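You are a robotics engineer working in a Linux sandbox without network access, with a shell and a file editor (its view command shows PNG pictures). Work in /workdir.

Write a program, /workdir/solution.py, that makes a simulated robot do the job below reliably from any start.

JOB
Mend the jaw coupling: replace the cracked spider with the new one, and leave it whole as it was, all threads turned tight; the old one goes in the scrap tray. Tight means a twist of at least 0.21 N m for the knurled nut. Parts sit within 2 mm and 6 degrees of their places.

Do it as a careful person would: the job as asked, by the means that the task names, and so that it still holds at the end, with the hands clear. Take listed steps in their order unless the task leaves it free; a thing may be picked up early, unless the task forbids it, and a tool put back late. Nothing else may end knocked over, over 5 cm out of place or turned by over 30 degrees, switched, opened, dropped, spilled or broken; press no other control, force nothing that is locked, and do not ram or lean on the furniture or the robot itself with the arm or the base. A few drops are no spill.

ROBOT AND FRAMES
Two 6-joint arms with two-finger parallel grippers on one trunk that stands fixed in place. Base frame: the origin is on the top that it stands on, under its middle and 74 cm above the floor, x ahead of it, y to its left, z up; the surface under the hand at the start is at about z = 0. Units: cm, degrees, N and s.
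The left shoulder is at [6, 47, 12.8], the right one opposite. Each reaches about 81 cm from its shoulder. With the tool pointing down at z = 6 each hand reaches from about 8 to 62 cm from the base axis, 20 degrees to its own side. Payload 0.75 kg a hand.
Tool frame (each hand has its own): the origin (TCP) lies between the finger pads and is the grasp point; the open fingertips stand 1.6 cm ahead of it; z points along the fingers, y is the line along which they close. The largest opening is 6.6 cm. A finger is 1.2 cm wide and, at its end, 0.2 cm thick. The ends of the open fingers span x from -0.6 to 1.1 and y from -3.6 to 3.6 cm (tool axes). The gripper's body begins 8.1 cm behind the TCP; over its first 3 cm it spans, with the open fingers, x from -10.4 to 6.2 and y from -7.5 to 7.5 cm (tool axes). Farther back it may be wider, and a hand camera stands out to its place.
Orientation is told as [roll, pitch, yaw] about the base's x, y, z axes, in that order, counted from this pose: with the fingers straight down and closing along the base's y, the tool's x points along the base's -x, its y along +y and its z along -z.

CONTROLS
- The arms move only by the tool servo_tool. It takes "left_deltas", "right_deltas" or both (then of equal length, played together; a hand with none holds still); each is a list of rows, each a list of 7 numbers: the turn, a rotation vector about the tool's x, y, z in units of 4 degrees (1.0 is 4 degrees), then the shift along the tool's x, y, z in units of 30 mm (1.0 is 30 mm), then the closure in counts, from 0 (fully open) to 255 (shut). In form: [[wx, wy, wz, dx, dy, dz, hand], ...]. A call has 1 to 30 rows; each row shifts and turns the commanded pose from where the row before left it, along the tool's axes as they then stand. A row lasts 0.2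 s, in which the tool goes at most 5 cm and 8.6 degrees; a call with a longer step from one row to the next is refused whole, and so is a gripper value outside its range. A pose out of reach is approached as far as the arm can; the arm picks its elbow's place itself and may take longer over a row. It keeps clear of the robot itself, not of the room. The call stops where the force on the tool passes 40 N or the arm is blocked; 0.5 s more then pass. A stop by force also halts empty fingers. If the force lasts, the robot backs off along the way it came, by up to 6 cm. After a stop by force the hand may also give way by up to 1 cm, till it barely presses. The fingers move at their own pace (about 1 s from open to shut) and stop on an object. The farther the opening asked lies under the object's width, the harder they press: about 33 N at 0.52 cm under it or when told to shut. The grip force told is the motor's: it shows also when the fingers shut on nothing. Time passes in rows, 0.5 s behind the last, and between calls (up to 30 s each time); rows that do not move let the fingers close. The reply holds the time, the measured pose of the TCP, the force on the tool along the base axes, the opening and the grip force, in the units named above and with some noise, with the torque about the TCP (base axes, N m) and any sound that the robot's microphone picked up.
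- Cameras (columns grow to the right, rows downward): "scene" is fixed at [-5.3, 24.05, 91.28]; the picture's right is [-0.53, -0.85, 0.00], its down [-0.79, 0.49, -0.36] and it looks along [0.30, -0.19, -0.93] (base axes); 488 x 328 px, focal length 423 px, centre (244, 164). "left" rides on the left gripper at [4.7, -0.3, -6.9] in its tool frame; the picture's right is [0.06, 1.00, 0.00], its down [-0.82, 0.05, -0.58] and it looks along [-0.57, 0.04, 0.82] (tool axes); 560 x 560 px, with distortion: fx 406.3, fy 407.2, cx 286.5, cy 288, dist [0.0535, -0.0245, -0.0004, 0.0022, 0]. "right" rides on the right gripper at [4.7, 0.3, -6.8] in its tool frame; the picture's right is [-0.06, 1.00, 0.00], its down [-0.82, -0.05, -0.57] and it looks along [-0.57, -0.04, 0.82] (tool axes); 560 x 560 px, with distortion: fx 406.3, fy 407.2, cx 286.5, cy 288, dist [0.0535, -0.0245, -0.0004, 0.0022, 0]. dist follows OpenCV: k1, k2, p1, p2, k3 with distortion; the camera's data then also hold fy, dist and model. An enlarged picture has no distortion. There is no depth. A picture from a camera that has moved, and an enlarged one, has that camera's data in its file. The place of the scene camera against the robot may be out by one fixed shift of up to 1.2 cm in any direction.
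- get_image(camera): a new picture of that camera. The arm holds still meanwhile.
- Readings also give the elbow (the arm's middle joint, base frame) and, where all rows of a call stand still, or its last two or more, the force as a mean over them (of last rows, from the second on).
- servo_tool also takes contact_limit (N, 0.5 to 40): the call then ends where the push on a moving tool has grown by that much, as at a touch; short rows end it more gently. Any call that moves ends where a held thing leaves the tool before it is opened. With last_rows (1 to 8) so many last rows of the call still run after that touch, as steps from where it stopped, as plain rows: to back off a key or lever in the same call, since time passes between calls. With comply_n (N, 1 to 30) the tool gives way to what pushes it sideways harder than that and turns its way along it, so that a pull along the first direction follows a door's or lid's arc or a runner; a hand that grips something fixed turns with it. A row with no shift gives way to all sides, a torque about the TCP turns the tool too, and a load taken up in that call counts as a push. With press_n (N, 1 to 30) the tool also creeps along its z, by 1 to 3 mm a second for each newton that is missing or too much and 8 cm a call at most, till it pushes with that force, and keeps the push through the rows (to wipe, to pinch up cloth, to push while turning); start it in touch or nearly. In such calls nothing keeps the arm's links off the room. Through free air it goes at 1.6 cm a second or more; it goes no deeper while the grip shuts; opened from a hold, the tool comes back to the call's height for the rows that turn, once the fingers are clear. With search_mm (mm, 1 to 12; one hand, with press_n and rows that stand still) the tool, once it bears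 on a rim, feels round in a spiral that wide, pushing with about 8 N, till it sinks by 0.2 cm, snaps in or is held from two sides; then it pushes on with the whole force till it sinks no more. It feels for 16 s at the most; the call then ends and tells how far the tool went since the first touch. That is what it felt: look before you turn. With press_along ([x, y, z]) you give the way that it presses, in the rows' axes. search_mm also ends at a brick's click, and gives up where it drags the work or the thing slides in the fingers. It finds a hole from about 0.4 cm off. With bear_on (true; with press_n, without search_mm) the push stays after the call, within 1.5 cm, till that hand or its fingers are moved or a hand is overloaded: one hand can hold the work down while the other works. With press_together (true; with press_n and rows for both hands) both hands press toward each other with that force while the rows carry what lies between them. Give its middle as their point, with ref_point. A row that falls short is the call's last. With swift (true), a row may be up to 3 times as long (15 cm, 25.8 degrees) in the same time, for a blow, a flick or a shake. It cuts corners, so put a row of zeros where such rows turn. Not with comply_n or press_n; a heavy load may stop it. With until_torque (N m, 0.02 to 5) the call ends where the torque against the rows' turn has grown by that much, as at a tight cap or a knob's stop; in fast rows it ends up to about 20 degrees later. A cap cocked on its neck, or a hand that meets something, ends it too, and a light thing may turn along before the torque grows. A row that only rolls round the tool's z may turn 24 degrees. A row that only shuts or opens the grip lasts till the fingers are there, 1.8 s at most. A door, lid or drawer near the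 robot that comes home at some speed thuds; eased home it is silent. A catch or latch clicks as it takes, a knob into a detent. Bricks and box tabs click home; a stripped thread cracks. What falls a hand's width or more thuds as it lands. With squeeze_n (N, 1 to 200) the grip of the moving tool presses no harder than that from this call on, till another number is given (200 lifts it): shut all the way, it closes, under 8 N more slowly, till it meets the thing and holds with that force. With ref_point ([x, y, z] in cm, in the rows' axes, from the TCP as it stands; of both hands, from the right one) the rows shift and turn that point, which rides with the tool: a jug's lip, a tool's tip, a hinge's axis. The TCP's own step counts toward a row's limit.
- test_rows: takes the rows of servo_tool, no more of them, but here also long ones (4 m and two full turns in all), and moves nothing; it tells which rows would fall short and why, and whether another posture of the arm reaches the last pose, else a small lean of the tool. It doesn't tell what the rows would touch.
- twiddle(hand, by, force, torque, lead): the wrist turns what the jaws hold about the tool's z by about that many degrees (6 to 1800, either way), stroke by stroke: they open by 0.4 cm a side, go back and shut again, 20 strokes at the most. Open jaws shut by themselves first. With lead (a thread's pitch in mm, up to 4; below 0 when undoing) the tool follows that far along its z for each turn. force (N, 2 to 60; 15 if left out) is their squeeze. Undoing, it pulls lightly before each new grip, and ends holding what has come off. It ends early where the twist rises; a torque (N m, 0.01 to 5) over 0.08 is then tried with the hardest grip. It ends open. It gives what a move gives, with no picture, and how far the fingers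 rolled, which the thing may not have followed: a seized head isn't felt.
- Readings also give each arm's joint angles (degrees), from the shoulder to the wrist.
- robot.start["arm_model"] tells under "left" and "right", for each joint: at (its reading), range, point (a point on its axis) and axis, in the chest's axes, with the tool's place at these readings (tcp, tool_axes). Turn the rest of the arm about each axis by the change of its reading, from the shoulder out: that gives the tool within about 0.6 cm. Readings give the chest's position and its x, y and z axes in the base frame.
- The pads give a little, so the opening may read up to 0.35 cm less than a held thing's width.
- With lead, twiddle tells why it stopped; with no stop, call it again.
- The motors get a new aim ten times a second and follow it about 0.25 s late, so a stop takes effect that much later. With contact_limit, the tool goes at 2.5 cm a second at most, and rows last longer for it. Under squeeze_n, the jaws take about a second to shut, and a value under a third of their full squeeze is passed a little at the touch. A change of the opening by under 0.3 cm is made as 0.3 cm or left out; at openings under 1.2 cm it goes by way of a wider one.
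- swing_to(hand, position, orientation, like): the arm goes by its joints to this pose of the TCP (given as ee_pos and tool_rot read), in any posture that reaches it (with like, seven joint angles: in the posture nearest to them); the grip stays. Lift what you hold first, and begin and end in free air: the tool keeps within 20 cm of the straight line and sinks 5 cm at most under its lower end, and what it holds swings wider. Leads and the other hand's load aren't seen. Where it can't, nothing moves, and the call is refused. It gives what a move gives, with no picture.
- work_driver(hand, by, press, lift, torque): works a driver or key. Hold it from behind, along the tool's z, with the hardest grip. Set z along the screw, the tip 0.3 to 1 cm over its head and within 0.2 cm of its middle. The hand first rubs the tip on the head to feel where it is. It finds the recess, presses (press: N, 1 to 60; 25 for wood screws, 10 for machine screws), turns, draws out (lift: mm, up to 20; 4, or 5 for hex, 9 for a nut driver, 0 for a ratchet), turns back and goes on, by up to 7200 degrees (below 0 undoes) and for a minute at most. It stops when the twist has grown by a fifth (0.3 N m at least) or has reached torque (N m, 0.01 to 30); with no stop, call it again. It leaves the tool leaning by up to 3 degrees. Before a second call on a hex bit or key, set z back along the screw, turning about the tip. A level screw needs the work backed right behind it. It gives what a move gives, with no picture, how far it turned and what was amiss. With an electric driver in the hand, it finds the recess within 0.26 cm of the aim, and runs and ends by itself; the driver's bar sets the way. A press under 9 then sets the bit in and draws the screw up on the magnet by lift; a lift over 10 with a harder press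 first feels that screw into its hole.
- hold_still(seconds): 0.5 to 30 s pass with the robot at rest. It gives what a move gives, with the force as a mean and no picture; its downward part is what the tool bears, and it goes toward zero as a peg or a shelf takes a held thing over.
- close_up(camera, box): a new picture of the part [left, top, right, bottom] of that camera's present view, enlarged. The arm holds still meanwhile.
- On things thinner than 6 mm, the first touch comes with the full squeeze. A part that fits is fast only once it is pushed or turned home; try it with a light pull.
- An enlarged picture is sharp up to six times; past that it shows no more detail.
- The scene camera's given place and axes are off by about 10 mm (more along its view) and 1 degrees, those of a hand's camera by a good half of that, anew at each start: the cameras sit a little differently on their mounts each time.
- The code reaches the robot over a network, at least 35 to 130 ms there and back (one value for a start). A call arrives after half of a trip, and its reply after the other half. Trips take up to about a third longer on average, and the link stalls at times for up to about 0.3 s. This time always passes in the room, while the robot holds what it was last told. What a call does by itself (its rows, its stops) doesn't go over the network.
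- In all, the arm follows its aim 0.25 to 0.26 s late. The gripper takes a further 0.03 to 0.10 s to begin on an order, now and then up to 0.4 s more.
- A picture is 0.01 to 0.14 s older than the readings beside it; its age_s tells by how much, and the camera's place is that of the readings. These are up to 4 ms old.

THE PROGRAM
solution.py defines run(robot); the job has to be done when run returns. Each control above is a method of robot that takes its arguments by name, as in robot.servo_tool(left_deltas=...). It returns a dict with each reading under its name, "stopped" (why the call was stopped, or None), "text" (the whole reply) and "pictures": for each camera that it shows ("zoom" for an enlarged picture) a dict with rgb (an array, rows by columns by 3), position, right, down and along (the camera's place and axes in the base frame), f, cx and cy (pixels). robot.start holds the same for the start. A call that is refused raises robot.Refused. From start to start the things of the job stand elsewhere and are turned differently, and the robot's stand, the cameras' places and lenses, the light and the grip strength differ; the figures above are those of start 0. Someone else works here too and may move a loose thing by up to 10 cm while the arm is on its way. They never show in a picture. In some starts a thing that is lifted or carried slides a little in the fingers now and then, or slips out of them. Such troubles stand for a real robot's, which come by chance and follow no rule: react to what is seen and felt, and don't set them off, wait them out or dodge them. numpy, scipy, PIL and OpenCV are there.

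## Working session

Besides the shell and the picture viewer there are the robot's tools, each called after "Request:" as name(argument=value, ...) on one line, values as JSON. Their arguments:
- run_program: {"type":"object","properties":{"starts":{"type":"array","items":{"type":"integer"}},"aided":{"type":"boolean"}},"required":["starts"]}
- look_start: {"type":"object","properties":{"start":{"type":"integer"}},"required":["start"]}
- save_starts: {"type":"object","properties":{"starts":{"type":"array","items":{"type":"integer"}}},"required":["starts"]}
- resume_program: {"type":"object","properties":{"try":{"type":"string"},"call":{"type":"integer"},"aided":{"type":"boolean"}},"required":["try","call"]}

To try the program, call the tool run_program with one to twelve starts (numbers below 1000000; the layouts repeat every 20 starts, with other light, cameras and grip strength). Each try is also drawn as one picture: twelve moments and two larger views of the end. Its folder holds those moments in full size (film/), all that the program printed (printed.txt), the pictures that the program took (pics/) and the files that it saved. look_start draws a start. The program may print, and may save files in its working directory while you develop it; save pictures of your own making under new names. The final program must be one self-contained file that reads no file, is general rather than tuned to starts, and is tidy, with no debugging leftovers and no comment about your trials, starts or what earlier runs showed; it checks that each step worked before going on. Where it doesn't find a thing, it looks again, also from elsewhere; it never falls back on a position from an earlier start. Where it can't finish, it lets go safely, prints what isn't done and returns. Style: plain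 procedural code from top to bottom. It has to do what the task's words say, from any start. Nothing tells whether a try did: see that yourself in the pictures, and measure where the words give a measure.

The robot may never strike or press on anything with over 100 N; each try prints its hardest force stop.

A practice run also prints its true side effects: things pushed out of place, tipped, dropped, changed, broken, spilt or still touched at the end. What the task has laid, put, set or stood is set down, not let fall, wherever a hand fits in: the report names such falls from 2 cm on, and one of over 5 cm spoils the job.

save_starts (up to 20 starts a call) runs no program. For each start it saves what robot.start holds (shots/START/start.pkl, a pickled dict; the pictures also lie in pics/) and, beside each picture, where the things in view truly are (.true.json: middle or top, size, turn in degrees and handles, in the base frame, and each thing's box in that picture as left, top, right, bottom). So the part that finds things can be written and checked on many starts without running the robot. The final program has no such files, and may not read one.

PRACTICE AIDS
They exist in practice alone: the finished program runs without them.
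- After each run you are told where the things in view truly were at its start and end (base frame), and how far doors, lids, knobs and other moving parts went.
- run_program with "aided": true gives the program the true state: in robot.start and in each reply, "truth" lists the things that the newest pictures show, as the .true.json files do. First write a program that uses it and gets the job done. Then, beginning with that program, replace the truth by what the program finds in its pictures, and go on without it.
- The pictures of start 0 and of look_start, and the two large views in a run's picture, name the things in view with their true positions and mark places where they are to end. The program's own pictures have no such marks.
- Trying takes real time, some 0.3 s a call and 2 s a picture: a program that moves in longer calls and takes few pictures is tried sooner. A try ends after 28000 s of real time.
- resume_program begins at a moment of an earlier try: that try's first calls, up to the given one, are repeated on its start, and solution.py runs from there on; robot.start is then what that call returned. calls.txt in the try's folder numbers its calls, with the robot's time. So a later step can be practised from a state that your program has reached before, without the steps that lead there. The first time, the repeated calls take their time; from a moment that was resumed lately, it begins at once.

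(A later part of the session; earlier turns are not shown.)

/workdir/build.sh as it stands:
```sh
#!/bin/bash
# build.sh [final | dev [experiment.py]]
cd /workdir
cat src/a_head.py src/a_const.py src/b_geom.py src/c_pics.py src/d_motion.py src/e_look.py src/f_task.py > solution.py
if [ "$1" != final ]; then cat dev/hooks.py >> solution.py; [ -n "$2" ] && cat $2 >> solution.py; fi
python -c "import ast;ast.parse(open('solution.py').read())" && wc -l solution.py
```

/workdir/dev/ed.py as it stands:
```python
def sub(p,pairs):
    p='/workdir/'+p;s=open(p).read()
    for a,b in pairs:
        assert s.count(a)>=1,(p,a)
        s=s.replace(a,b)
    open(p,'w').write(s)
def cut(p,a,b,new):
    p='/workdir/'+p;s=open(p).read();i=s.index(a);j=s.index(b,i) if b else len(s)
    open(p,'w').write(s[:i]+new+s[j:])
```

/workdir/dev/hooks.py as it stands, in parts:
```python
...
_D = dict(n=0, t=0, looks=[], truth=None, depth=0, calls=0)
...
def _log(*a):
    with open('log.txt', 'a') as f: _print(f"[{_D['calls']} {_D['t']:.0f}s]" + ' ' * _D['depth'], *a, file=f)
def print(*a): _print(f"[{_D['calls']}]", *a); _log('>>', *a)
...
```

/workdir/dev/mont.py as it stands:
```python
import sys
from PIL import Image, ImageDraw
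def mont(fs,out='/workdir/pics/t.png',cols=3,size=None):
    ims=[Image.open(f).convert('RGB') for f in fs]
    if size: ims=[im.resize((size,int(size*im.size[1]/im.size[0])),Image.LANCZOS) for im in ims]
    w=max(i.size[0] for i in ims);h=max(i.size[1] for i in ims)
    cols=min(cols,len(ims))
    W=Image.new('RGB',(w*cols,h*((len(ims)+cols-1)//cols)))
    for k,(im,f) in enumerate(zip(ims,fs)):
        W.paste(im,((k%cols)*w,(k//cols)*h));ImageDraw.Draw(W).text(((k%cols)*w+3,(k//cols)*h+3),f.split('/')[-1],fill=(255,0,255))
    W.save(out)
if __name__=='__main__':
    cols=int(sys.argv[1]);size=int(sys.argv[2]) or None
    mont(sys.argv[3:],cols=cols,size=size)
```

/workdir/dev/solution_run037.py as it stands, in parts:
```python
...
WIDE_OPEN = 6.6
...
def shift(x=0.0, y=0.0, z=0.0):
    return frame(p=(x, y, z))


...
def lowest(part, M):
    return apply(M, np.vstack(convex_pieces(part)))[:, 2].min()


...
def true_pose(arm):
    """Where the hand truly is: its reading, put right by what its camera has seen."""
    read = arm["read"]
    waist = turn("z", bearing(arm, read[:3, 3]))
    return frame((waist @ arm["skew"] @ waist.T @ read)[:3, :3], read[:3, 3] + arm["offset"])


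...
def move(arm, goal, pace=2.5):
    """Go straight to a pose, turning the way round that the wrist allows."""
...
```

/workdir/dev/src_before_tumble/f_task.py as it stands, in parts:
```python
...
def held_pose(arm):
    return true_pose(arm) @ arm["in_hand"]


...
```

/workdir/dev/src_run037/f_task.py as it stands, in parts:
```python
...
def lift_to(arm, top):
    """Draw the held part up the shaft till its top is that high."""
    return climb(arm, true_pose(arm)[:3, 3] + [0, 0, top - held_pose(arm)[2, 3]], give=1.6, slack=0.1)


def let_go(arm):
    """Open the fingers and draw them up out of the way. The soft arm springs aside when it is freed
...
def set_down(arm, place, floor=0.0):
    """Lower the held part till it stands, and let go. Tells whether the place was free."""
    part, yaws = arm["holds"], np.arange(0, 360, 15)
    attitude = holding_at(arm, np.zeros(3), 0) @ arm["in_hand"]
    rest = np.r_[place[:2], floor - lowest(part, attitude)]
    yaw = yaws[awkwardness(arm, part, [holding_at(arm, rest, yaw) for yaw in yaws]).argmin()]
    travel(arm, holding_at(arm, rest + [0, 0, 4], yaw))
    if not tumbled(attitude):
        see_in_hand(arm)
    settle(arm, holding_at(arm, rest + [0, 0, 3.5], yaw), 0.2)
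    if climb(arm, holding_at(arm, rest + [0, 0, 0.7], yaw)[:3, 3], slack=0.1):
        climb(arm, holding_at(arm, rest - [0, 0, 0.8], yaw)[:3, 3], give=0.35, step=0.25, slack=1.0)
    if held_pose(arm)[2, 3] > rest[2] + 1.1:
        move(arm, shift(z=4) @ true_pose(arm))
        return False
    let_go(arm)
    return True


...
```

View /workdir/runs/038_start130/film.png

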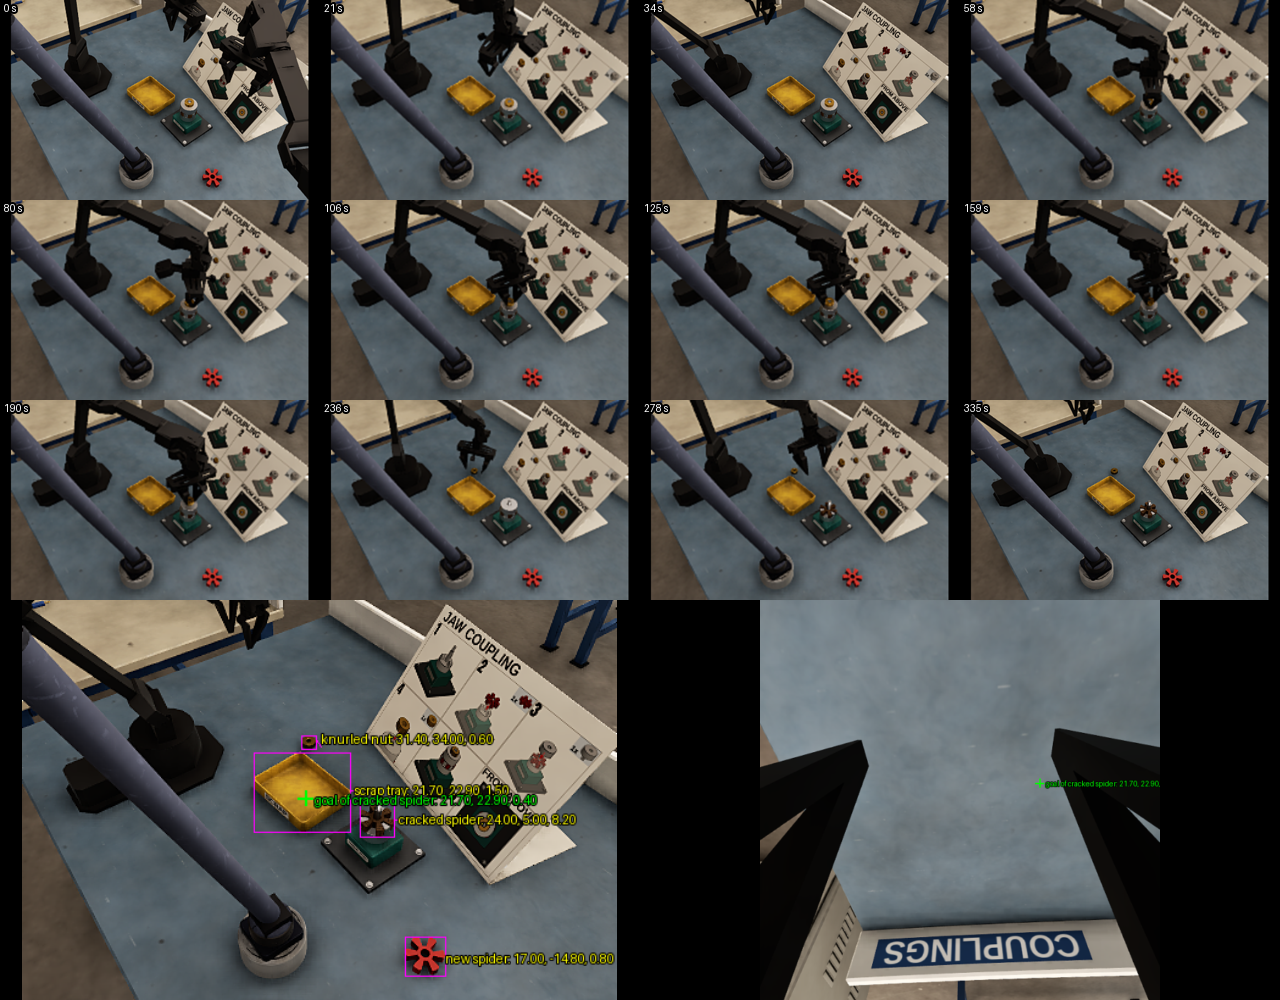

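View /workdir/runs/038_start124/film.png

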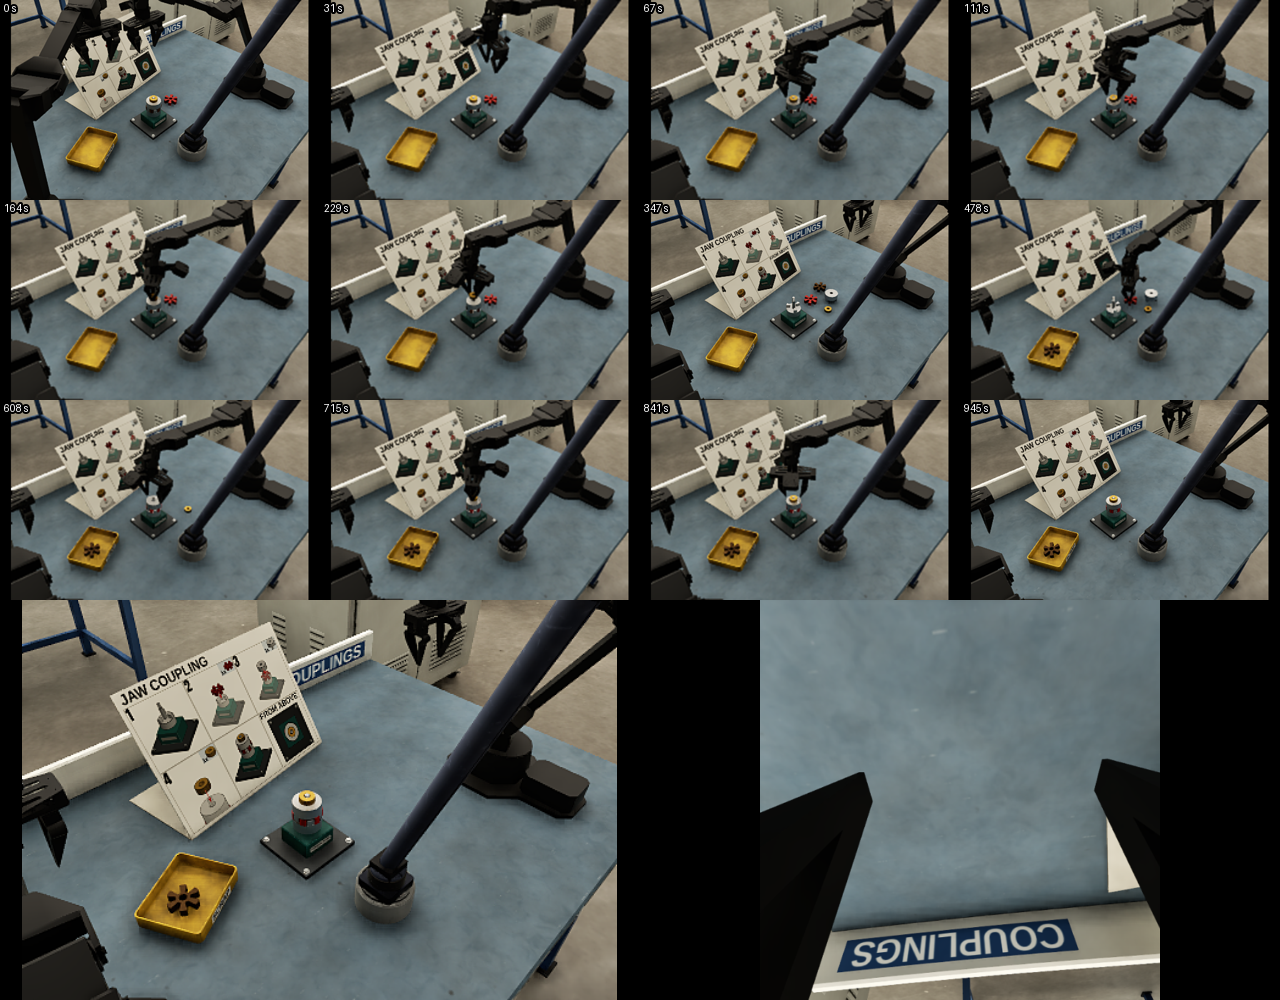

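```bash
cd /workdir/runs/038_start130; sed -n 150,261p calls.txt | tr '\n' ';' | sed 's/ s servo_tool//g'; echo; ls pics | grep png | tr '\n' ' '
```

```text
150 205.7;151 206.5;152 207.2;153 208.0;154 208.7;155 209.5;156 209.5 s get_image;157 210.3;158 211.1;159 211.8;160 212.6;161 212.7 s get_image;162 214.3;163 215.2;164 216.2;165 216.9;166 217.7;167 222.3;168 223.8;169 223.9 s get_image;170 224.9;171 225.6;172 226.4;173 227.4;174 228.2;175 229.1;176 229.9;177 230.7;178 231.4;179 232.2;180 233.1;181 234.3;182 235.2;183 236.2;184 237.2;185 238.1;186 239.1;187 240.0;188 241.2;189 242.2;190 242.3 s get_image;191 243.5;192 244.6;193 245.6;194 248.8;195 249.5;196 249.6 s get_image;197 250.7;198 251.4;199 251.5 s get_image;200 252.7;201 253.7;202 254.4;203 255.2;204 255.9;205 256.7;206 256.7 s get_image;207 258.1;208 259.1;209 260.2;210 261.0;211 261.8;212 262.5;213 263.3;214 264.0;215 264.8;216 265.5;217 266.3;218 267.2;219 268.0;220 270.9;221 273.5 s hold_still;222 275.2;223 277.6;224 278.7;225 278.8 s get_image;226 282.2;227 285.6;228 285.6 s get_image;229 288.1;230 289.3;231 289.3 s get_image;232 291.8;233 294.1;234 295.1;235 297.9;236 297.9 s get_image;237 299.9;238 299.9 s get_image;239 302.5;240 303.6;241 306.3;242 306.4 s get_image;243 308.4;244 308.4 s get_image;245 311.1;246 312.0;247 315.6;248 315.6 s get_image;249 318.2;250 318.3 s get_image;251 321.1;252 321.1 s get_image;253 322.9;254 323.9;255 327.4;256 327.5 s get_image;257 330.1;258 330.1 s get_image;259 332.9;260 332.9 s get_image;261 334.7;
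000_left.png 000_right.png 000_scene.png 005_right.png 007_right.png 012_left.png 014_left.png 015_scene.png 018_left.png 025_right.png 029_scene.png 032_right.png 035_right.png 040_left.png 042_left.png 046_left.png 051_left.png 070_left.png 083_left.png 096_left.png 111_left.png 126_left.png 139_left.png 150_left.png 165_left.png 167_left.png 176_left.png 183_left.png 189_left.png 198_left.png 220_left.png 227_left.png 230_left.png 237_left.png 258_left.png 261_scene.png 264_left.png 269_right.png 271_right.png 276_left.png 278_left.png 282_right.png 284_right.png 287_right.png 291_left.png 293_left.png 295_left.png 
```

```bash
cd /workdir; ./build.sh dev; cd runs/038_start130/pics; python /workdir/dev/mont.py 3 400 220_left.png 230_left.png 237_left.png 258_left.png 261_scene.png 264_left.png
```

```text
1839 solution.py
```

View /workdir/pics/t.png

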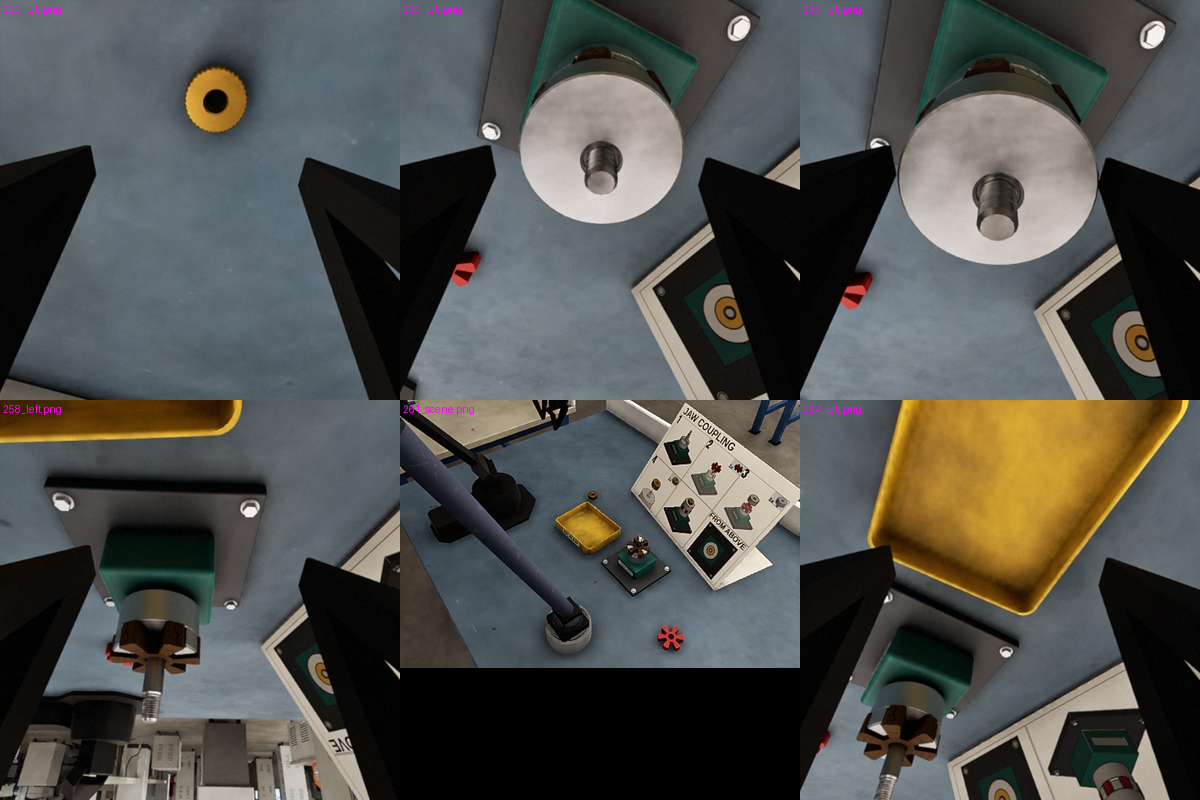

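Request:
run_program(starts=[130], aided=true)

```text
start 130: the program ran to its end; ended at 776 s after 654 calls; force stops 0; side effects: none; picture: runs/039_start130/film.png
truly, at the start (base frame, cm): new spider middle [17.0, -14.8, 0.8], turned 110.0 degrees; upper coupling hub middle [24.0, 5.0, 9.4], turned -90.0 degrees; knurled nut middle [24.0, 5.0, 11.7], turned -90.0 degrees; cracked spider middle [24.0, 5.0, 8.2], turned -90.0 degrees; scrap top [21.7, 22.9, 0.4], turned -86.0 degrees; scrap tray middle [21.7, 22.9, 1.5], turned -86.0 degrees; leaflet middle [48.2, 6.7, 13.3], turned -101.0 degrees
truly, at the end (base frame, cm): new spider middle [24.0, 5.0, 8.2], turned 89.0 degrees; upper coupling hub middle [24.0, 5.0, 9.4], turned -88.0 degrees; knurled nut middle [24.0, 5.0, 11.7], turned 78.0 degrees; cracked spider middle [20.5, 24.6, 1.2], turned -1.0 degrees; scrap top [21.4, 23.7, 0.4], turned -86.0 degrees; scrap tray middle [21.4, 23.7, 1.5], turned -86.0 degrees
[144] Trying again: the nut slipped out of the fingers.
[345] Trying again: the new spider slipped out of the fingers.
[654] The coupling is mended. The nut took a twist of 0.36 N m.
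```

```bash
cd /workdir; cat > solution.py <<'E'
def run(robot):
    print(robot.start.get("stopped"))
    print(robot.start["text"][:1500])
    for i in range(4):
        r = robot.get_image(camera="scene")
        print(r.get("time"), [(t["name"], t["centre"], t["tilt"]) for t in r.get("truth", []) if "hub" in t["name"] or "nut" in t["name"] or "leaf" in t["name"]])
        r = robot.hold_still(seconds=0.5)
        print(r["stopped"], [l for l in r["text"].split("\n") if not l.startswith(("left", "right", "chest"))])
E
```

```text
(no output)
```

Request:
resume_program(try="038_start130", call=220, aided=true)

```text
start 130: the program ran to its end; ended at 275 s after 8 calls; force stops 1, the hardest at 57 N; side effects: wc hub on the floor; picture: runs/040_start130/film.png
truly, at the start (base frame, cm): new spider middle [17.0, -14.8, 0.8], turned 110.0 degrees; upper coupling hub middle [24.0, 5.0, 9.4], turned -90.0 degrees; knurled nut middle [24.0, 5.0, 11.7], turned -90.0 degrees; cracked spider middle [24.0, 5.0, 8.2], turned -90.0 degrees; scrap top [21.7, 22.9, 0.4], turned -86.0 degrees; scrap tray middle [21.7, 22.9, 1.5], turned -86.0 degrees; leaflet middle [48.2, 6.7, 13.3], turned -101.0 degrees
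truly, at the end (base frame, cm): new spider middle [17.0, -14.8, 0.8], turned 110.0 degrees; upper coupling hub middle [21.7, 33.4, -72.3], turned -50.0 degrees; knurled nut middle [31.4, 34.0, 0.6], turned -116.0 degrees; cracked spider middle [24.0, 5.0, 8.2], turned -90.0 degrees; scrap top [21.7, 22.9, 0.4], turned -86.0 degrees; scrap tray middle [21.7, 22.9, 1.5], turned -86.0 degrees; leaflet middle [48.2, 6.7, 13.3], turned -101.0 degrees
stopped in row 5 (left hand): the held thing left the tool; the commanded pose is now the measured one
time: 270.9
left_ee_pos: [26.48, 12.62, 18.27]
left_tool_rot: [-0.4, -3.9, -49.5]
left_ft_force: [-0.7, 1.0, -0.3]
left_torque: [0.0, -0.01, 0.01]
left_opening: 0.0
left_finger_force: 23.4
left_joint angles: [59.3, 5.8, 0.0, 91.6, -0.3, 78.8, 9.8]
left_elbow: [10.59, 39.31, 42.1]
right_ee_pos: [24.26, -41.58, 24.11]
right_tool_rot: [2.2, -0.7, -0.6]
right_ft_force: [0.1, 0.1, 0.1]
right_torque: [0.04, 0.01, 0.01]
right_opening: 6.59
right_finger_force: 0.0
right_joint angles: [14.5, -32.8, 0.0, 117.4, 1.9, 94.2, 15.2]
right_elbow: [-4.89, -49.82, 41.19]
left joints allow a turn about the tool's z of: [180.0, -160.0]
chest position: [-0.0, -0.01, 12.8]
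chest axes: [[1.0, 0.0, 0.0], [0.0, 1.0, 0.0], [0.0, 0.0, 1.0]]
stops so far: 1, the hardest at 57 N
stopped in row 5 (left hand): the held thing left the tool; the commanded pose is now the measured one
None [('upper coupling hub', [63.8, 64.8, 2.7], 90), ('knurled nut', [31.4, 34.0, 0.6], 0), ('leaflet', [48.2, 6.7, 13.3], 0)]
None ['time: 272.0', 'heard: thud', 'stops so far: 1, the hardest at 57 N']
None [('upper coupling hub', [36.4, 61.1, -69.9], 44), ('knurled nut', [31.4, 34.0, 0.6], 0), ('leaflet', [48.2, 6.7, 13.3], 0)]
None ['time: 273.1', 'stops so far: 1, the hardest at 57 N']
None [('upper coupling hub', [21.8, 33.4, -72.3], 0), ('knurled nut', [31.4, 34.0, 0.6], 0), ('leaflet', [48.2, 6.7, 13.3], 0)]
None ['time: 274.2', 'stops so far: 1, the hardest at 57 N']
None [('upper coupling hub', [21.7, 33.4, -72.3], 0), ('knurled nut', [31.4, 34.0, 0.6], 0), ('leaflet', [48.2, 6.7, 13.3], 0)]
None ['time: 275.3', 'stops so far: 1, the hardest at 57 N']
```

Request:
resume_program(try="038_start130", call=219, aided=true)

```text
start 130: the program ran to its end; ended at 272 s after 8 calls; force stops 1, the hardest at 57 N; side effects: wc hub is still touched; picture: runs/041_start130/film.png
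truly, at the start (base frame, cm): new spider middle [17.0, -14.8, 0.8], turned 110.0 degrees; upper coupling hub middle [24.0, 5.0, 9.4], turned -90.0 degrees; knurled nut middle [24.0, 5.0, 11.7], turned -90.0 degrees; cracked spider middle [24.0, 5.0, 8.2], turned -90.0 degrees; scrap top [21.7, 22.9, 0.4], turned -86.0 degrees; scrap tray middle [21.7, 22.9, 1.5], turned -86.0 degrees; leaflet middle [48.2, 6.7, 13.3], turned -101.0 degrees
truly, at the end (base frame, cm): new spider middle [17.0, -14.8, 0.8], turned 110.0 degrees; upper coupling hub middle [24.2, 4.6, 15.7], turned -90.0 degrees; knurled nut middle [31.4, 34.0, 0.6], turned -116.0 degrees; cracked spider middle [24.0, 5.0, 8.2], turned -90.0 degrees; scrap top [21.7, 22.9, 0.4], turned -86.0 degrees; leaflet middle [48.2, 6.7, 13.3], turned -101.0 degrees; scrap tray middle [21.7, 22.9, 1.5], turned -86.0 degrees
None
time: 268.0
left_ee_pos: [23.64, 3.44, 17.65]
left_tool_rot: [-0.4, -3.6, -68.4]
left_ft_force: [2.0, -4.3, -0.4]
left_torque: [0.01, 0.0, -0.02]
left_opening: 5.25
left_finger_force: 32.6
left_joint angles: [67.8, 19.9, 0.0, 72.8, 0.4, 83.8, -0.7]
left_elbow: [11.99, 32.41, 39.0]
right_ee_pos: [24.26, -41.58, 24.11]
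right_tool_rot: [2.2, -0.7, -0.6]
right_ft_force: [0.1, 0.1, 0.1]
right_torque: [0.04, 0.01, 0.01]
right_opening: 6.59
right_finger_force: 0.0
right_joint angles: [14.5, -32.8, 0.0, 117.4, 1.9, 94.2, 15.2]
right_elbow: [-4.89, -49.82, 41.19]
left joints allow a turn about the tool's z of: [170.0, -170.0]
chest position: [-0.0, -0.01, 12.8]
chest axes: [[1.0, 0.0, 0.0], [0.0, 1.0, 0.0], [0.0, 0.0, 1.0]]
stops so far: 1, the hardest at 57 N
None [('upper coupling hub', [24.2, 4.6, 15.7], 2), ('knurled nut', [31.4, 34.0, 0.6], 0), ('leaflet', [48.2, 6.7, 13.3], 0)]
None ['time: 269.1', 'stops so far: 1, the hardest at 57 N']
None [('upper coupling hub', [24.2, 4.6, 15.7], 2), ('knurled nut', [31.4, 34.0, 0.6], 0), ('leaflet', [48.2, 6.7, 13.3], 0)]
None ['time: 270.2', 'stops so far: 1, the hardest at 57 N']
None [('upper coupling hub', [24.2, 4.6, 15.7], 2), ('knurled nut', [31.4, 34.0, 0.6], 0), ('leaflet', [48.2, 6.7, 13.3], 0)]
None ['time: 271.3', 'stops so far: 1, the hardest at 57 N']
None [('upper coupling hub', [24.2, 4.6, 15.7], 2), ('knurled nut', [31.4, 34.0, 0.6], 0), ('leaflet', [48.2, 6.7, 13.3], 0)]
None ['time: 272.4', 'stops so far: 1, the hardest at 57 N']
```

```bash
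cd /workdir/runs/038_start130; sed -n 1,166p calls.txt | awk '{printf "%s:%.1f%s ", $1, $2-p, ($4=="servo_tool"?"":"("substr($4,1,3)")"); p=$2}'; echo; ls pics/*.json | head -3; cat pics/150_left.json
```

```text
1:3.6 2:1.1 3:1.4 4:0.0(get) 5:1.4 6:0.2(get) 7:2.8 8:1.2 9:1.4 10:0.0(get) 11:1.4 12:0.0(get) 13:0.1(get) 14:1.2 15:3.6 16:0.0(get) 17:1.2 18:3.3 19:1.3 20:4.1 21:0.1(get) 22:1.0 23:4.0 24:0.0(get) 25:1.1 26:2.8 27:0.1(get) 28:2.0 29:0.0(get) 30:2.6 31:1.0 32:2.7 33:0.1(get) 34:2.0 35:0.1(get) 36:2.4 37:1.0 38:0.0(get) 39:4.8 40:0.9 41:0.8 42:0.1(get) 43:0.8 44:0.8 45:0.8 46:0.9 47:0.8 48:0.8 49:0.9 50:0.8 51:0.7 52:1.6 53:0.9 54:4.8 55:1.2 56:1.1 57:4.1 58:0.0(get) 59:1.0 60:0.8 61:0.7 62:0.8 63:1.4 64:0.9 65:4.8 66:1.2 67:0.9 68:4.0 69:0.0(get) 70:1.3 71:0.7 72:0.8 73:1.3 74:1.0 75:4.7 76:1.2 77:1.0 78:3.7 79:0.1(get) 80:1.2 81:0.7 82:0.8 83:0.8 84:0.7 85:0.8 86:1.3 87:1.0 88:4.7 89:1.2 90:0.8 91:3.9 92:0.0(get) 93:1.3 94:0.7 95:0.8 96:0.7 97:0.8 98:0.7 99:1.4 100:0.9 101:5.0 102:1.2 103:0.7 104:4.1 105:0.0(get) 106:1.2 107:0.8 108:0.7 109:0.8 110:1.3 111:1.0 112:4.7 113:1.2 114:1.0 115:3.9 116:0.1(get) 117:1.0 118:0.7 119:0.8 120:1.3 121:1.0 122:4.7 123:1.2 124:4.0 125:0.0(get) 126:0.8 127:0.8 128:0.7 129:0.8 130:1.3 131:1.0 132:4.7 133:1.2 134:0.7 135:2.4 136:1.4 137:1.1 138:0.8 139:0.0(get) 140:1.5 141:0.0(get) 142:0.9 143:1.0 144:0.7 145:1.0 146:0.7 147:0.8 148:0.7 149:0.1(get) 150:0.8 151:0.8 152:0.7 153:0.8 154:0.7 155:0.8 156:0.0(get) 157:0.8 158:0.8 159:0.7 160:0.8 161:0.1(get) 162:1.6 163:0.9 164:1.0 165:0.7 166:0.8 
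pics/000_left.json
pics/000_right.json
pics/000_scene.json
{"position": [27.05, 1.9, 20.94], "right": [-0.5627, -0.8255, 0.0429], "down": [-0.6852, 0.4949, 0.5345], "along": [-0.4625, 0.2713, -0.8441], "f": 406.3, "cx": 286.5, "cy": 288.0, "fy": 407.2, "dist": [0.0535, -0.0245, -0.0004, 0.0022, 0], "model": "radial", "age_s": 0.046}
```

```bash
cd /workdir; cat > solution.py <<'E'
def run(robot):
    print(robot.start.get("stopped"), [l for l in robot.start["text"].split("\n") if not l.startswith(("right", "chest"))])
E
```

```text
(no output)
```

Request:
resume_program(try="038_start130", call=138)

```text
start 130: the program ran to its end; ended at 198 s after 0 calls; force stops 0; side effects: none; picture: runs/042_start130/film.png
truly, at the start (base frame, cm): new spider middle [17.0, -14.8, 0.8], turned 110.0 degrees; upper coupling hub middle [24.0, 5.0, 9.4], turned -90.0 degrees; knurled nut middle [24.0, 5.0, 11.7], turned -90.0 degrees; cracked spider middle [24.0, 5.0, 8.2], turned -90.0 degrees; scrap top [21.7, 22.9, 0.4], turned -86.0 degrees; scrap tray middle [21.7, 22.9, 1.5], turned -86.0 degrees; leaflet middle [48.2, 6.7, 13.3], turned -101.0 degrees
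truly, at the end (base frame, cm): new spider middle [17.0, -14.8, 0.8], turned 110.0 degrees; upper coupling hub middle [24.0, 5.0, 9.4], turned -90.0 degrees; knurled nut middle [24.0, 5.0, 12.4], turned 139.0 degrees; cracked spider middle [24.0, 5.0, 8.2], turned -90.0 degrees; scrap top [21.7, 22.9, 0.4], turned -86.0 degrees; scrap tray middle [21.7, 22.9, 1.5], turned -86.0 degrees; leaflet middle [48.2, 6.7, 13.3], turned -101.0 degrees
None ['time: 197.5', 'left_ee_pos: [23.22, 3.78, 17.95]', 'left_tool_rot: [-0.5, -4.0, -68.4]', 'left_ft_force: [-0.7, 2.2, -1.0]', 'left_torque: [-0.02, 0.02, -0.01]', 'left_opening: 6.59', 'left_finger_force: 0.0', 'left_joint angles: [68.0, 18.5, 0.0, 74.3, 0.5, 83.2, -0.5]', 'left_elbow: [11.69, 32.91, 39.4]', "left joints allow a turn about the tool's z of: [170.0, -170.0]"]
```

Request:
resume_program(try="038_start130", call=165)

```text
start 130: the program ran to its end; ended at 217 s after 0 calls; force stops 0; side effects: wc nut is still touched; picture: runs/043_start130/film.png
truly, at the start (base frame, cm): new spider middle [17.0, -14.8, 0.8], turned 110.0 degrees; upper coupling hub middle [24.0, 5.0, 9.4], turned -90.0 degrees; knurled nut middle [24.0, 5.0, 11.7], turned -90.0 degrees; cracked spider middle [24.0, 5.0, 8.2], turned -90.0 degrees; scrap top [21.7, 22.9, 0.4], turned -86.0 degrees; scrap tray middle [21.7, 22.9, 1.5], turned -86.0 degrees; leaflet middle [48.2, 6.7, 13.3], turned -101.0 degrees
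truly, at the end (base frame, cm): new spider middle [17.0, -14.8, 0.8], turned 110.0 degrees; upper coupling hub middle [24.0, 5.0, 9.4], turned -90.0 degrees; knurled nut middle [24.0, 4.9, 13.5], turned 140.0 degrees; cracked spider middle [24.0, 5.0, 8.2], turned -90.0 degrees; scrap top [21.7, 22.9, 0.4], turned -86.0 degrees; scrap tray middle [21.7, 22.9, 1.5], turned -86.0 degrees; leaflet middle [48.2, 6.7, 13.3], turned -101.0 degrees
None ['time: 216.9', 'left_ee_pos: [23.32, 3.83, 14.97]', 'left_tool_rot: [-0.2, -4.2, -68.1]', 'left_ft_force: [0.1, -0.2, -1.9]', 'left_torque: [-0.01, -0.01, 0.01]', 'left_opening: 2.81', 'left_finger_force: 32.8', 'left_joint angles: [68.1, 19.0, 0.0, 79.3, 0.2, 77.6, -0.1]', 'left_elbow: [11.79, 32.71, 39.2]', "left joints allow a turn about the tool's z of: [170.0, -170.0]"]
```

```bash
cd /workdir/runs/038_start130/pics; python /workdir/dev/mont.py 3 400 165_left.png 167_left.png 176_left.png 183_left.png 189_left.png 198_left.png
```

```text
(no output)
```

View /workdir/pics/t.png

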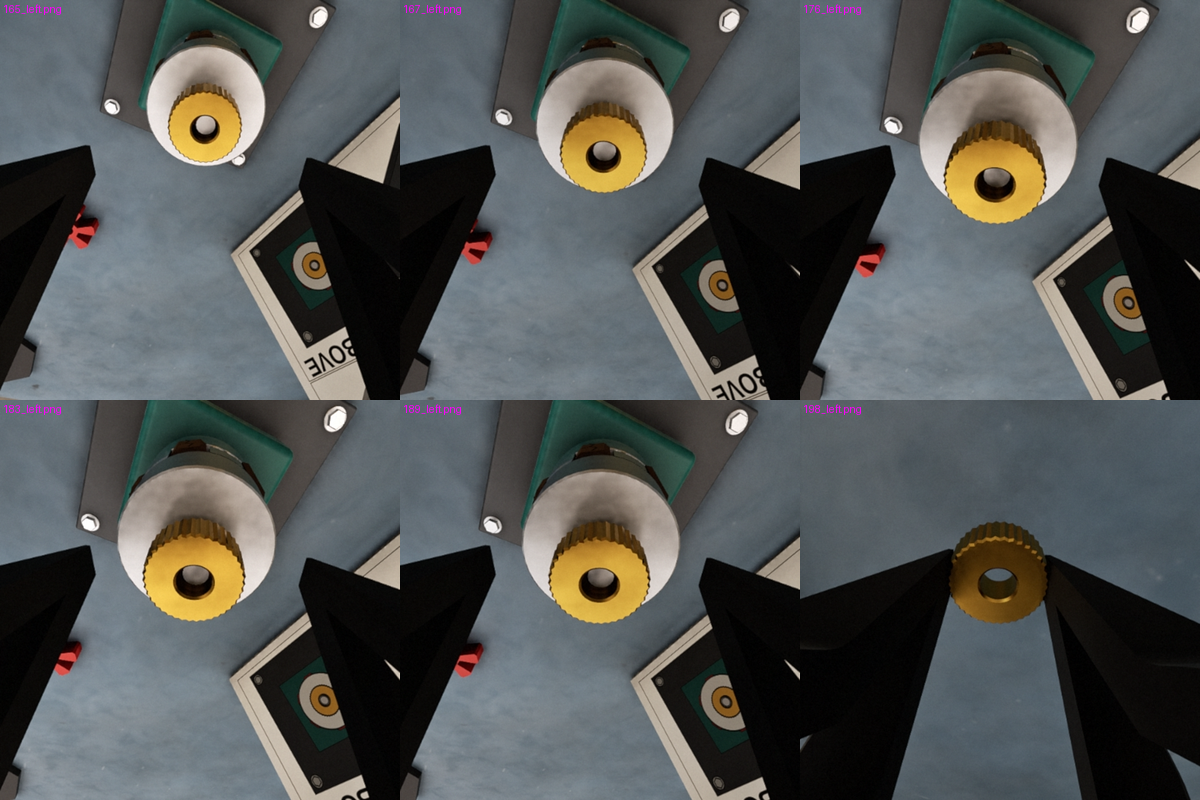

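Request:
resume_program(try="038_start130", call=206)

```text
start 130: the program ran to its end; ended at 257 s after 0 calls; force stops 1, the hardest at 57 N; side effects: none; picture: runs/044_start130/film.png
truly, at the start (base frame, cm): new spider middle [17.0, -14.8, 0.8], turned 110.0 degrees; upper coupling hub middle [24.0, 5.0, 9.4], turned -90.0 degrees; knurled nut middle [24.0, 5.0, 11.7], turned -90.0 degrees; cracked spider middle [24.0, 5.0, 8.2], turned -90.0 degrees; scrap top [21.7, 22.9, 0.4], turned -86.0 degrees; scrap tray middle [21.7, 22.9, 1.5], turned -86.0 degrees; leaflet middle [48.2, 6.7, 13.3], turned -101.0 degrees
truly, at the end (base frame, cm): new spider middle [17.0, -14.8, 0.8], turned 110.0 degrees; upper coupling hub middle [24.0, 5.0, 9.4], turned -90.0 degrees; knurled nut middle [31.4, 34.0, 0.6], turned -116.0 degrees; cracked spider middle [24.0, 5.0, 8.2], turned -90.0 degrees; scrap top [21.7, 22.9, 0.4], turned -86.0 degrees; scrap tray middle [21.7, 22.9, 1.5], turned -86.0 degrees; leaflet middle [48.2, 6.7, 13.3], turned -101.0 degrees
None ['taken']
```

Request:
resume_program(try="038_start130", call=180)

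```text
start 130: the program ran to its end; ended at 233 s after 0 calls; force stops 1, the hardest at 57 N; side effects: none; picture: runs/045_start130/film.png
truly, at the start (base frame, cm): new spider middle [17.0, -14.8, 0.8], turned 110.0 degrees; upper coupling hub middle [24.0, 5.0, 9.4], turned -90.0 degrees; knurled nut middle [24.0, 5.0, 11.7], turned -90.0 degrees; cracked spider middle [24.0, 5.0, 8.2], turned -90.0 degrees; scrap top [21.7, 22.9, 0.4], turned -86.0 degrees; scrap tray middle [21.7, 22.9, 1.5], turned -86.0 degrees; leaflet middle [48.2, 6.7, 13.3], turned -101.0 degrees
truly, at the end (base frame, cm): new spider middle [17.0, -14.8, 0.8], turned 110.0 degrees; upper coupling hub middle [24.0, 5.0, 9.4], turned -90.0 degrees; knurled nut middle [31.4, 34.0, 0.6], turned -116.0 degrees; cracked spider middle [24.0, 5.0, 8.2], turned -90.0 degrees; scrap top [21.7, 22.9, 0.4], turned -86.0 degrees; scrap tray middle [21.7, 22.9, 1.5], turned -86.0 degrees; leaflet middle [48.2, 6.7, 13.3], turned -101.0 degrees
stopped in row 1 (left hand): the force on the tool passed its limit at 57 N (the readings are from after the stop); the commanded pose is now the measured one ['time: 233.1', 'left_ee_pos: [30.97, 34.47, 1.78]', 'left_tool_rot: [1.2, 1.7, 36.1]', 'left_ft_force: [-0.4, -0.1, 0.5]', 'left_mean force: [-9.51, 7.94, 23.6]', 'left_torque: [-0.02, -0.04, 0.03]', 'left_opening: 4.96', 'left_finger_force: 0.0', 'left_joint angles: [25.9, 2.0, 0.0, 132.0, 1.4, 47.9, 61.0]', 'left_elbow: [12.3, 43.91, 42.6]', "left joints allow a turn about the tool's z of: [230.0, -110.0]", 'stops so far: 1, the hardest at 57 N', 'stopped in row 1 (left hand): the force on the tool passed its limit at 57 N (the readings are from after the stop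); the commanded pose is now the measured one']
```

```bash
cd /workdir/runs/038_start130; sed -n 166,208p calls.txt | awk '{printf "%s:%.1f%s ", $1, $2-p, ($4=="servo_tool"?"":"("substr($4,1,3)")"); p=$2}'; for f in 198 220 227 230 237; do echo; cat pics/${f}_left.json | cut -c1-170; done
```

```text
166:217.7 167:4.6 168:1.5 169:0.1(get) 170:1.0 171:0.7 172:0.8 173:1.0 174:0.8 175:0.9 176:0.8 177:0.8 178:0.7 179:0.8 180:0.9 181:1.2 182:0.9 183:1.0 184:1.0 185:0.9 186:1.0 187:0.9 188:1.2 189:1.0 190:0.1(get) 191:1.2 192:1.1 193:1.0 194:3.2 195:0.7 196:0.1(get) 197:1.1 198:0.7 199:0.1(get) 200:1.2 201:1.0 202:0.7 203:0.8 204:0.7 205:0.8 206:0.0(get) 207:1.4 208:1.0 
{"position": [27.68, 30.53, 13.16], "right": [-0.6309, 0.7732, -0.0626], "down": [0.6082, 0.5431, 0.5788], "along": [0.4816, 0.3272, -0.813], "f": 406.3, "cx": 286.5, "cy

{"position": [27.89, 30.84, 15.31], "right": [-0.5807, 0.8117, -0.0629], "down": [0.6339, 0.4992, 0.5908], "along": [0.511, 0.3032, -0.8043], "f": 406.3, "cx": 286.5, "cy

{"position": [21.38, 8.02, 21.66], "right": [0.905, 0.4253, -0.0123], "down": [0.3386, -0.7021, 0.6264], "along": [0.2578, -0.571, -0.7794], "f": 406.3, "cx": 286.5, "cy"

{"position": [21.15, 8.34, 19.92], "right": [0.9042, 0.4271, -0.0058], "down": [0.3382, -0.7077, 0.6203], "along": [0.2608, -0.5629, -0.7843], "f": 406.3, "cx": 286.5, "c

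{"position": [21.28, 8.25, 17.86], "right": [0.906, 0.4231, -0.0076], "down": [0.3403, -0.7179, 0.6072], "along": [0.2515, -0.5528, -0.7945], "f": 406.3, "cx": 286.5, "cy
```

```bash
cd /workdir; cat > solution.py <<'E'
def show(tag, r):
    print(tag, r.get("stopped"), r["left_ee_pos"], r["left_tool_rot"], r["left_ft_force"], r.get("left_mean force"), r["left_torque"], r["left_opening"], r["left_finger_force"])
def run(robot):
    show("start", robot.start)
    r = robot.get_image(camera="left")
    print([(t["name"], t["centre"], t["tilt"]) for t in r.get("truth", []) if "nut" in t["name"]])
    show("still", robot.hold_still(seconds=1))
    for c in (130, 110, 90, 70, 50, 25, 0):
        show(c, robot.servo_tool(left_deltas=[[0, 0, 0, 0, 0, 0, c]] * 2))
    r = robot.get_image(camera="left")
    print([(t["name"], t["centre"], t["tilt"]) for t in r.get("truth", []) if "nut" in t["name"]])
E
```

```text
(no output)
```

Request:
resume_program(try="038_start130", call=179, aided=true)

```text
start 130: the program ran to its end; ended at 241 s after 10 calls; force stops 1, the hardest at 44 N; side effects: none; picture: runs/046_start130/film.png
truly, at the start (base frame, cm): new spider middle [17.0, -14.8, 0.8], turned 110.0 degrees; upper coupling hub middle [24.0, 5.0, 9.4], turned -90.0 degrees; knurled nut middle [24.0, 5.0, 11.7], turned -90.0 degrees; cracked spider middle [24.0, 5.0, 8.2], turned -90.0 degrees; scrap top [21.7, 22.9, 0.4], turned -86.0 degrees; scrap tray middle [21.7, 22.9, 1.5], turned -86.0 degrees; leaflet middle [48.2, 6.7, 13.3], turned -101.0 degrees
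truly, at the end (base frame, cm): new spider middle [17.0, -14.8, 0.8], turned 110.0 degrees; upper coupling hub middle [24.0, 5.0, 9.4], turned -90.0 degrees; knurled nut middle [31.4, 34.0, 0.6], turned -116.0 degrees; cracked spider middle [24.0, 5.0, 8.2], turned -90.0 degrees; scrap top [21.7, 22.9, 0.4], turned -86.0 degrees; scrap tray middle [21.7, 22.9, 1.5], turned -86.0 degrees; leaflet middle [48.2, 6.7, 13.3], turned -101.0 degrees
start None [31.59, 33.6, 1.73] [-0.6, 1.1, 35.9] [-5.0, 2.8, 20.4] None [-0.13, 0.0, -0.03] 2.85 32.8
[('knurled nut', [31.5, 33.9, 0.6], 0)]
still None [31.6, 33.6, 1.73] [-0.6, 1.1, 35.9] [-3.9, 2.6, 17.6] [-4.79, 2.92, 18.39] [-0.09, 0.05, 0.0] 2.85 33.5
130 None [31.57, 33.66, 1.66] [-0.4, 1.2, 35.9] [-3.3, 2.3, 16.1] [-4.37, 2.68, 16.2] [-0.14, -0.11, -0.02] 3.18 0.1
110 None [31.46, 33.82, 1.66] [0.1, 1.3, 35.9] [-7.4, 6.5, 20.7] [-6.7, 5.86, 19.65] [-0.21, -0.15, -0.07] 3.63 0.0
90 None [31.35, 33.99, 1.7] [0.6, 1.5, 35.9] [-10.4, 8.8, 26.5] [-10.53, 8.69, 25.19] [-0.32, -0.18, -0.09] 4.07 0.1
70 None [31.23, 34.14, 1.69] [0.9, 1.5, 35.9] [-12.4, 11.0, 29.2] [-12.72, 10.76, 28.77] [-0.35, -0.18, -0.07] 4.48 0.0
50 stopped in row 1 (left hand): the force on the tool passed its limit at 44 N (the readings are from after the stop); the commanded pose is now the measured one [31.06, 34.46, 1.78] [1.5, 1.7, 36.0] [-3.7, 3.8, 9.4] [-12.98, 11.76, 29.95] [-0.2, -0.14, -0.03] 5.18 0.1
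25 None [30.94, 34.64, 1.84] [1.9, 1.6, 35.9] [-6.2, 5.1, 10.8] [-4.52, 4.52, 8.58] [-0.14, -0.13, -0.03] 5.85 0.0
0 None [30.79, 34.86, 1.85] [2.4, 1.8, 36.1] [-9.1, 7.8, 14.1] [-8.09, 7.5, 13.58] [-0.23, -0.14, -0.03] 6.4 0.1
[('knurled nut', [31.4, 34.0, 0.6], 0)]
```

```bash
cd /workdir; python - <<'E'
exec(open('dev/ed.py').read())
sub('src/f_task.py',[
('''    """Lower the held part till it stands, and let go. Tells whether the place was free."""''',
 '''    """Lower the held part till it stands, ease off so that the fingers open clear of the ground,
    and let go. Tells whether the place was free."""'''),
("""        move(arm, shift(z=4) @ true_pose(arm))
        return False
    let_go(arm)
""","""        move(arm, shift(z=4) @ true_pose(arm))
        return False
    lift_to(arm, held_pose(arm)[2, 3] + 0.22)
    let_go(arm)
"""),
('''    """Draw the held part up the shaft till its top is that high."""''','''    """Draw the held part straight up till its top is that high."""'''),
])
E
grep -n -E "feel_twist|tighten|grip_nut" runs/039_start130/log.txt | tail -22
cat > solution.py <<'E'
import numpy as np
def run(robot):
    for i in range(45):
        r = robot.servo_tool(left_deltas=[[0, 0, 0.35, 0, 0, 0, 255], [0] * 6 + [255], [0] * 6 + [255]])
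        print(i, r["stopped"], r["left_torque"][2], r["left_opening"], r["left_joint angles"][6], [l for l in r["text"].split("\n") if "heard" in l], end=" | ")
E
```

```text
45:[94 132s]   grip_nut -> 12.75 op 2.81
50:[104 148s]   grip_nut -> 12.85 op 2.81
55:[113 162s]   grip_nut -> 12.96 op 2.81
90:[167 218s]   grip_nut -> 13.00 op 2.81
346:[539 585s]  grip_nut -> 13.07 op 2.89
351:[548 601s]  grip_nut -> 12.95 op 2.81
356:[559 619s]  grip_nut -> 12.84 op 2.81
361:[570 637s]  grip_nut -> 12.74 op 2.81
366:[579 656s]  grip_nut -> 12.61 op 2.81
371:[590 674s]  grip_nut -> 12.50 op 2.81
376:[603 701s]  grip_nut -> 12.41 op 2.81
381:[616 730s]  grip_nut -> 12.27 op 2.81
384:[617 734s] tighten CKPT
385:[621 739s]  feel_twist -> 0.04 op 4.7
386:[622 740s]  feel_twist -> 0.01 op 4.7
387:[623 742s]  feel_twist -> 0.02 op 4.7
388:[624 743s]  feel_twist -> -0.00 op 4.7
395:[635 752s]  grip_nut -> 12.30 op 2.81
396:[636 753s]  feel_twist -> 0.22 op 2.81
397:[637 754s]  feel_twist -> 0.23 op 2.81
398:[638 755s]  feel_twist -> 0.31 op 2.81
399:[639 756s]  feel_twist -> 0.42 op 2.81
```

Request:
resume_program(try="039_start130", call=639)

```text
start 130: the program ran to its end; ended at 808 s after 45 calls; force stops 0; side effects: wc nut is still touched; picture: runs/047_start130/film.png
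truly, at the start (base frame, cm): new spider middle [17.0, -14.8, 0.8], turned 110.0 degrees; upper coupling hub middle [24.0, 5.0, 9.4], turned -90.0 degrees; knurled nut middle [24.0, 5.0, 11.7], turned -90.0 degrees; cracked spider middle [24.0, 5.0, 8.2], turned -90.0 degrees; scrap top [21.7, 22.9, 0.4], turned -86.0 degrees; scrap tray middle [21.7, 22.9, 1.5], turned -86.0 degrees; leaflet middle [48.2, 6.7, 13.3], turned -101.0 degrees
truly, at the end (base frame, cm): new spider middle [24.0, 5.0, 8.2], turned 89.0 degrees; upper coupling hub middle [24.0, 5.0, 9.4], turned -89.0 degrees; knurled nut middle [24.0, 5.0, 11.7], turned 72.0 degrees; cracked spider middle [20.5, 24.6, 1.2], turned -1.0 degrees; scrap top [21.4, 23.7, 0.4], turned -86.0 degrees; scrap tray middle [21.4, 23.7, 1.5], turned -86.0 degrees; leaflet middle [48.2, 6.7, 13.3], turned -101.0 degrees
0 None 0.42 2.81 54.8 [] | 1 None 0.43 2.81 53.1 [] | 2 None 0.47 2.81 52.0 [] | 3 None 0.53 2.81 50.5 [] | 4 None 0.51 2.85 49.1 [] | 5 None 0.42 2.85 47.8 [] | 6 None 0.44 2.85 46.2 [] | 7 None 0.48 2.85 44.6 [] | 8 None 0.44 2.89 43.3 [] | 9 None 0.25 2.85 41.4 [] | 10 None 0.17 2.85 39.9 [] | 11 None 0.24 2.81 38.7 [] | 12 None 0.2 2.81 37.3 [] | 13 None 0.29 2.81 36.0 [] | 14 None 0.29 2.77 34.7 [] | 15 None 0.34 2.77 33.2 [] | 16 None 0.32 2.77 32.1 [] | 17 None 0.37 2.77 30.4 [] | 18 None 0.49 2.77 29.7 [] | 19 None 0.49 2.77 28.0 [] | 20 None 0.5 2.77 26.8 [] | 21 None 0.2 2.74 24.6 [] | 22 None 0.36 2.74 23.4 [] | 23 None -0.04 2.66 21.6 [] | 24 None 0.13 2.63 20.4 [] | 25 None 0.11 2.59 18.7 [] | 26 None 0.21 2.59 18.0 [] | 27 None 0.28 2.55 16.3 [] | 28 None 0.27 2.52 14.8 [] | 29 None 0.35 2.52 13.4 [] | 30 None 0.4 2.52 12.6 [] | 31 None 0.42 2.52 11.3 [] | 32 None 0.27 2.44 9.3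 [] | 33 None 0.4 2.44 8.1 [] | 34 None 0.57 2.44 6.9 [] | 35 None 0.63 2.44 6.1 [] | 36 None 0.69 2.44 4.7 [] | 37 None 0.75 2.48 3.0 [] | 38 None 0.47 2.48 1.5 [] | 39 None 0.58 2.52 -0.3 [] | 40 None 0.61 2.52 -1.1 [] | 41 None 0.67 2.55 -2.3 [] | 42 None 0.72 2.55 -3.5 [] | 43 None 0.75 2.59 -4.8 [] | 44 None 0.09 2.52 -7.4 [] |
```

```bash
cd /workdir; cat >> dev/hooks.py <<'E'
_let0 = let_go
def let_go(arm):
    if arm['holds']: _log('FORCE before opening', arm['holds']['name'], _D['rep'].get(arm['side'] + '_ft_force'), 'low', round(lowest(arm['holds'], held_pose(arm)), 2))
    return _let0(arm)
_so0 = set_opening
def set_opening(arm, opening, squeeze=200):
    r = _so0(arm, opening, squeeze)
    if opening == WIDE_OPEN and 'fixture' in world: _log('FORCE after opening', _D['rep'].get(arm['side'] + '_ft_force'), true_pose(arm)[:3, 3].round(1))
    return r
E
./build.sh dev
```

```text
1850 solution.py
```

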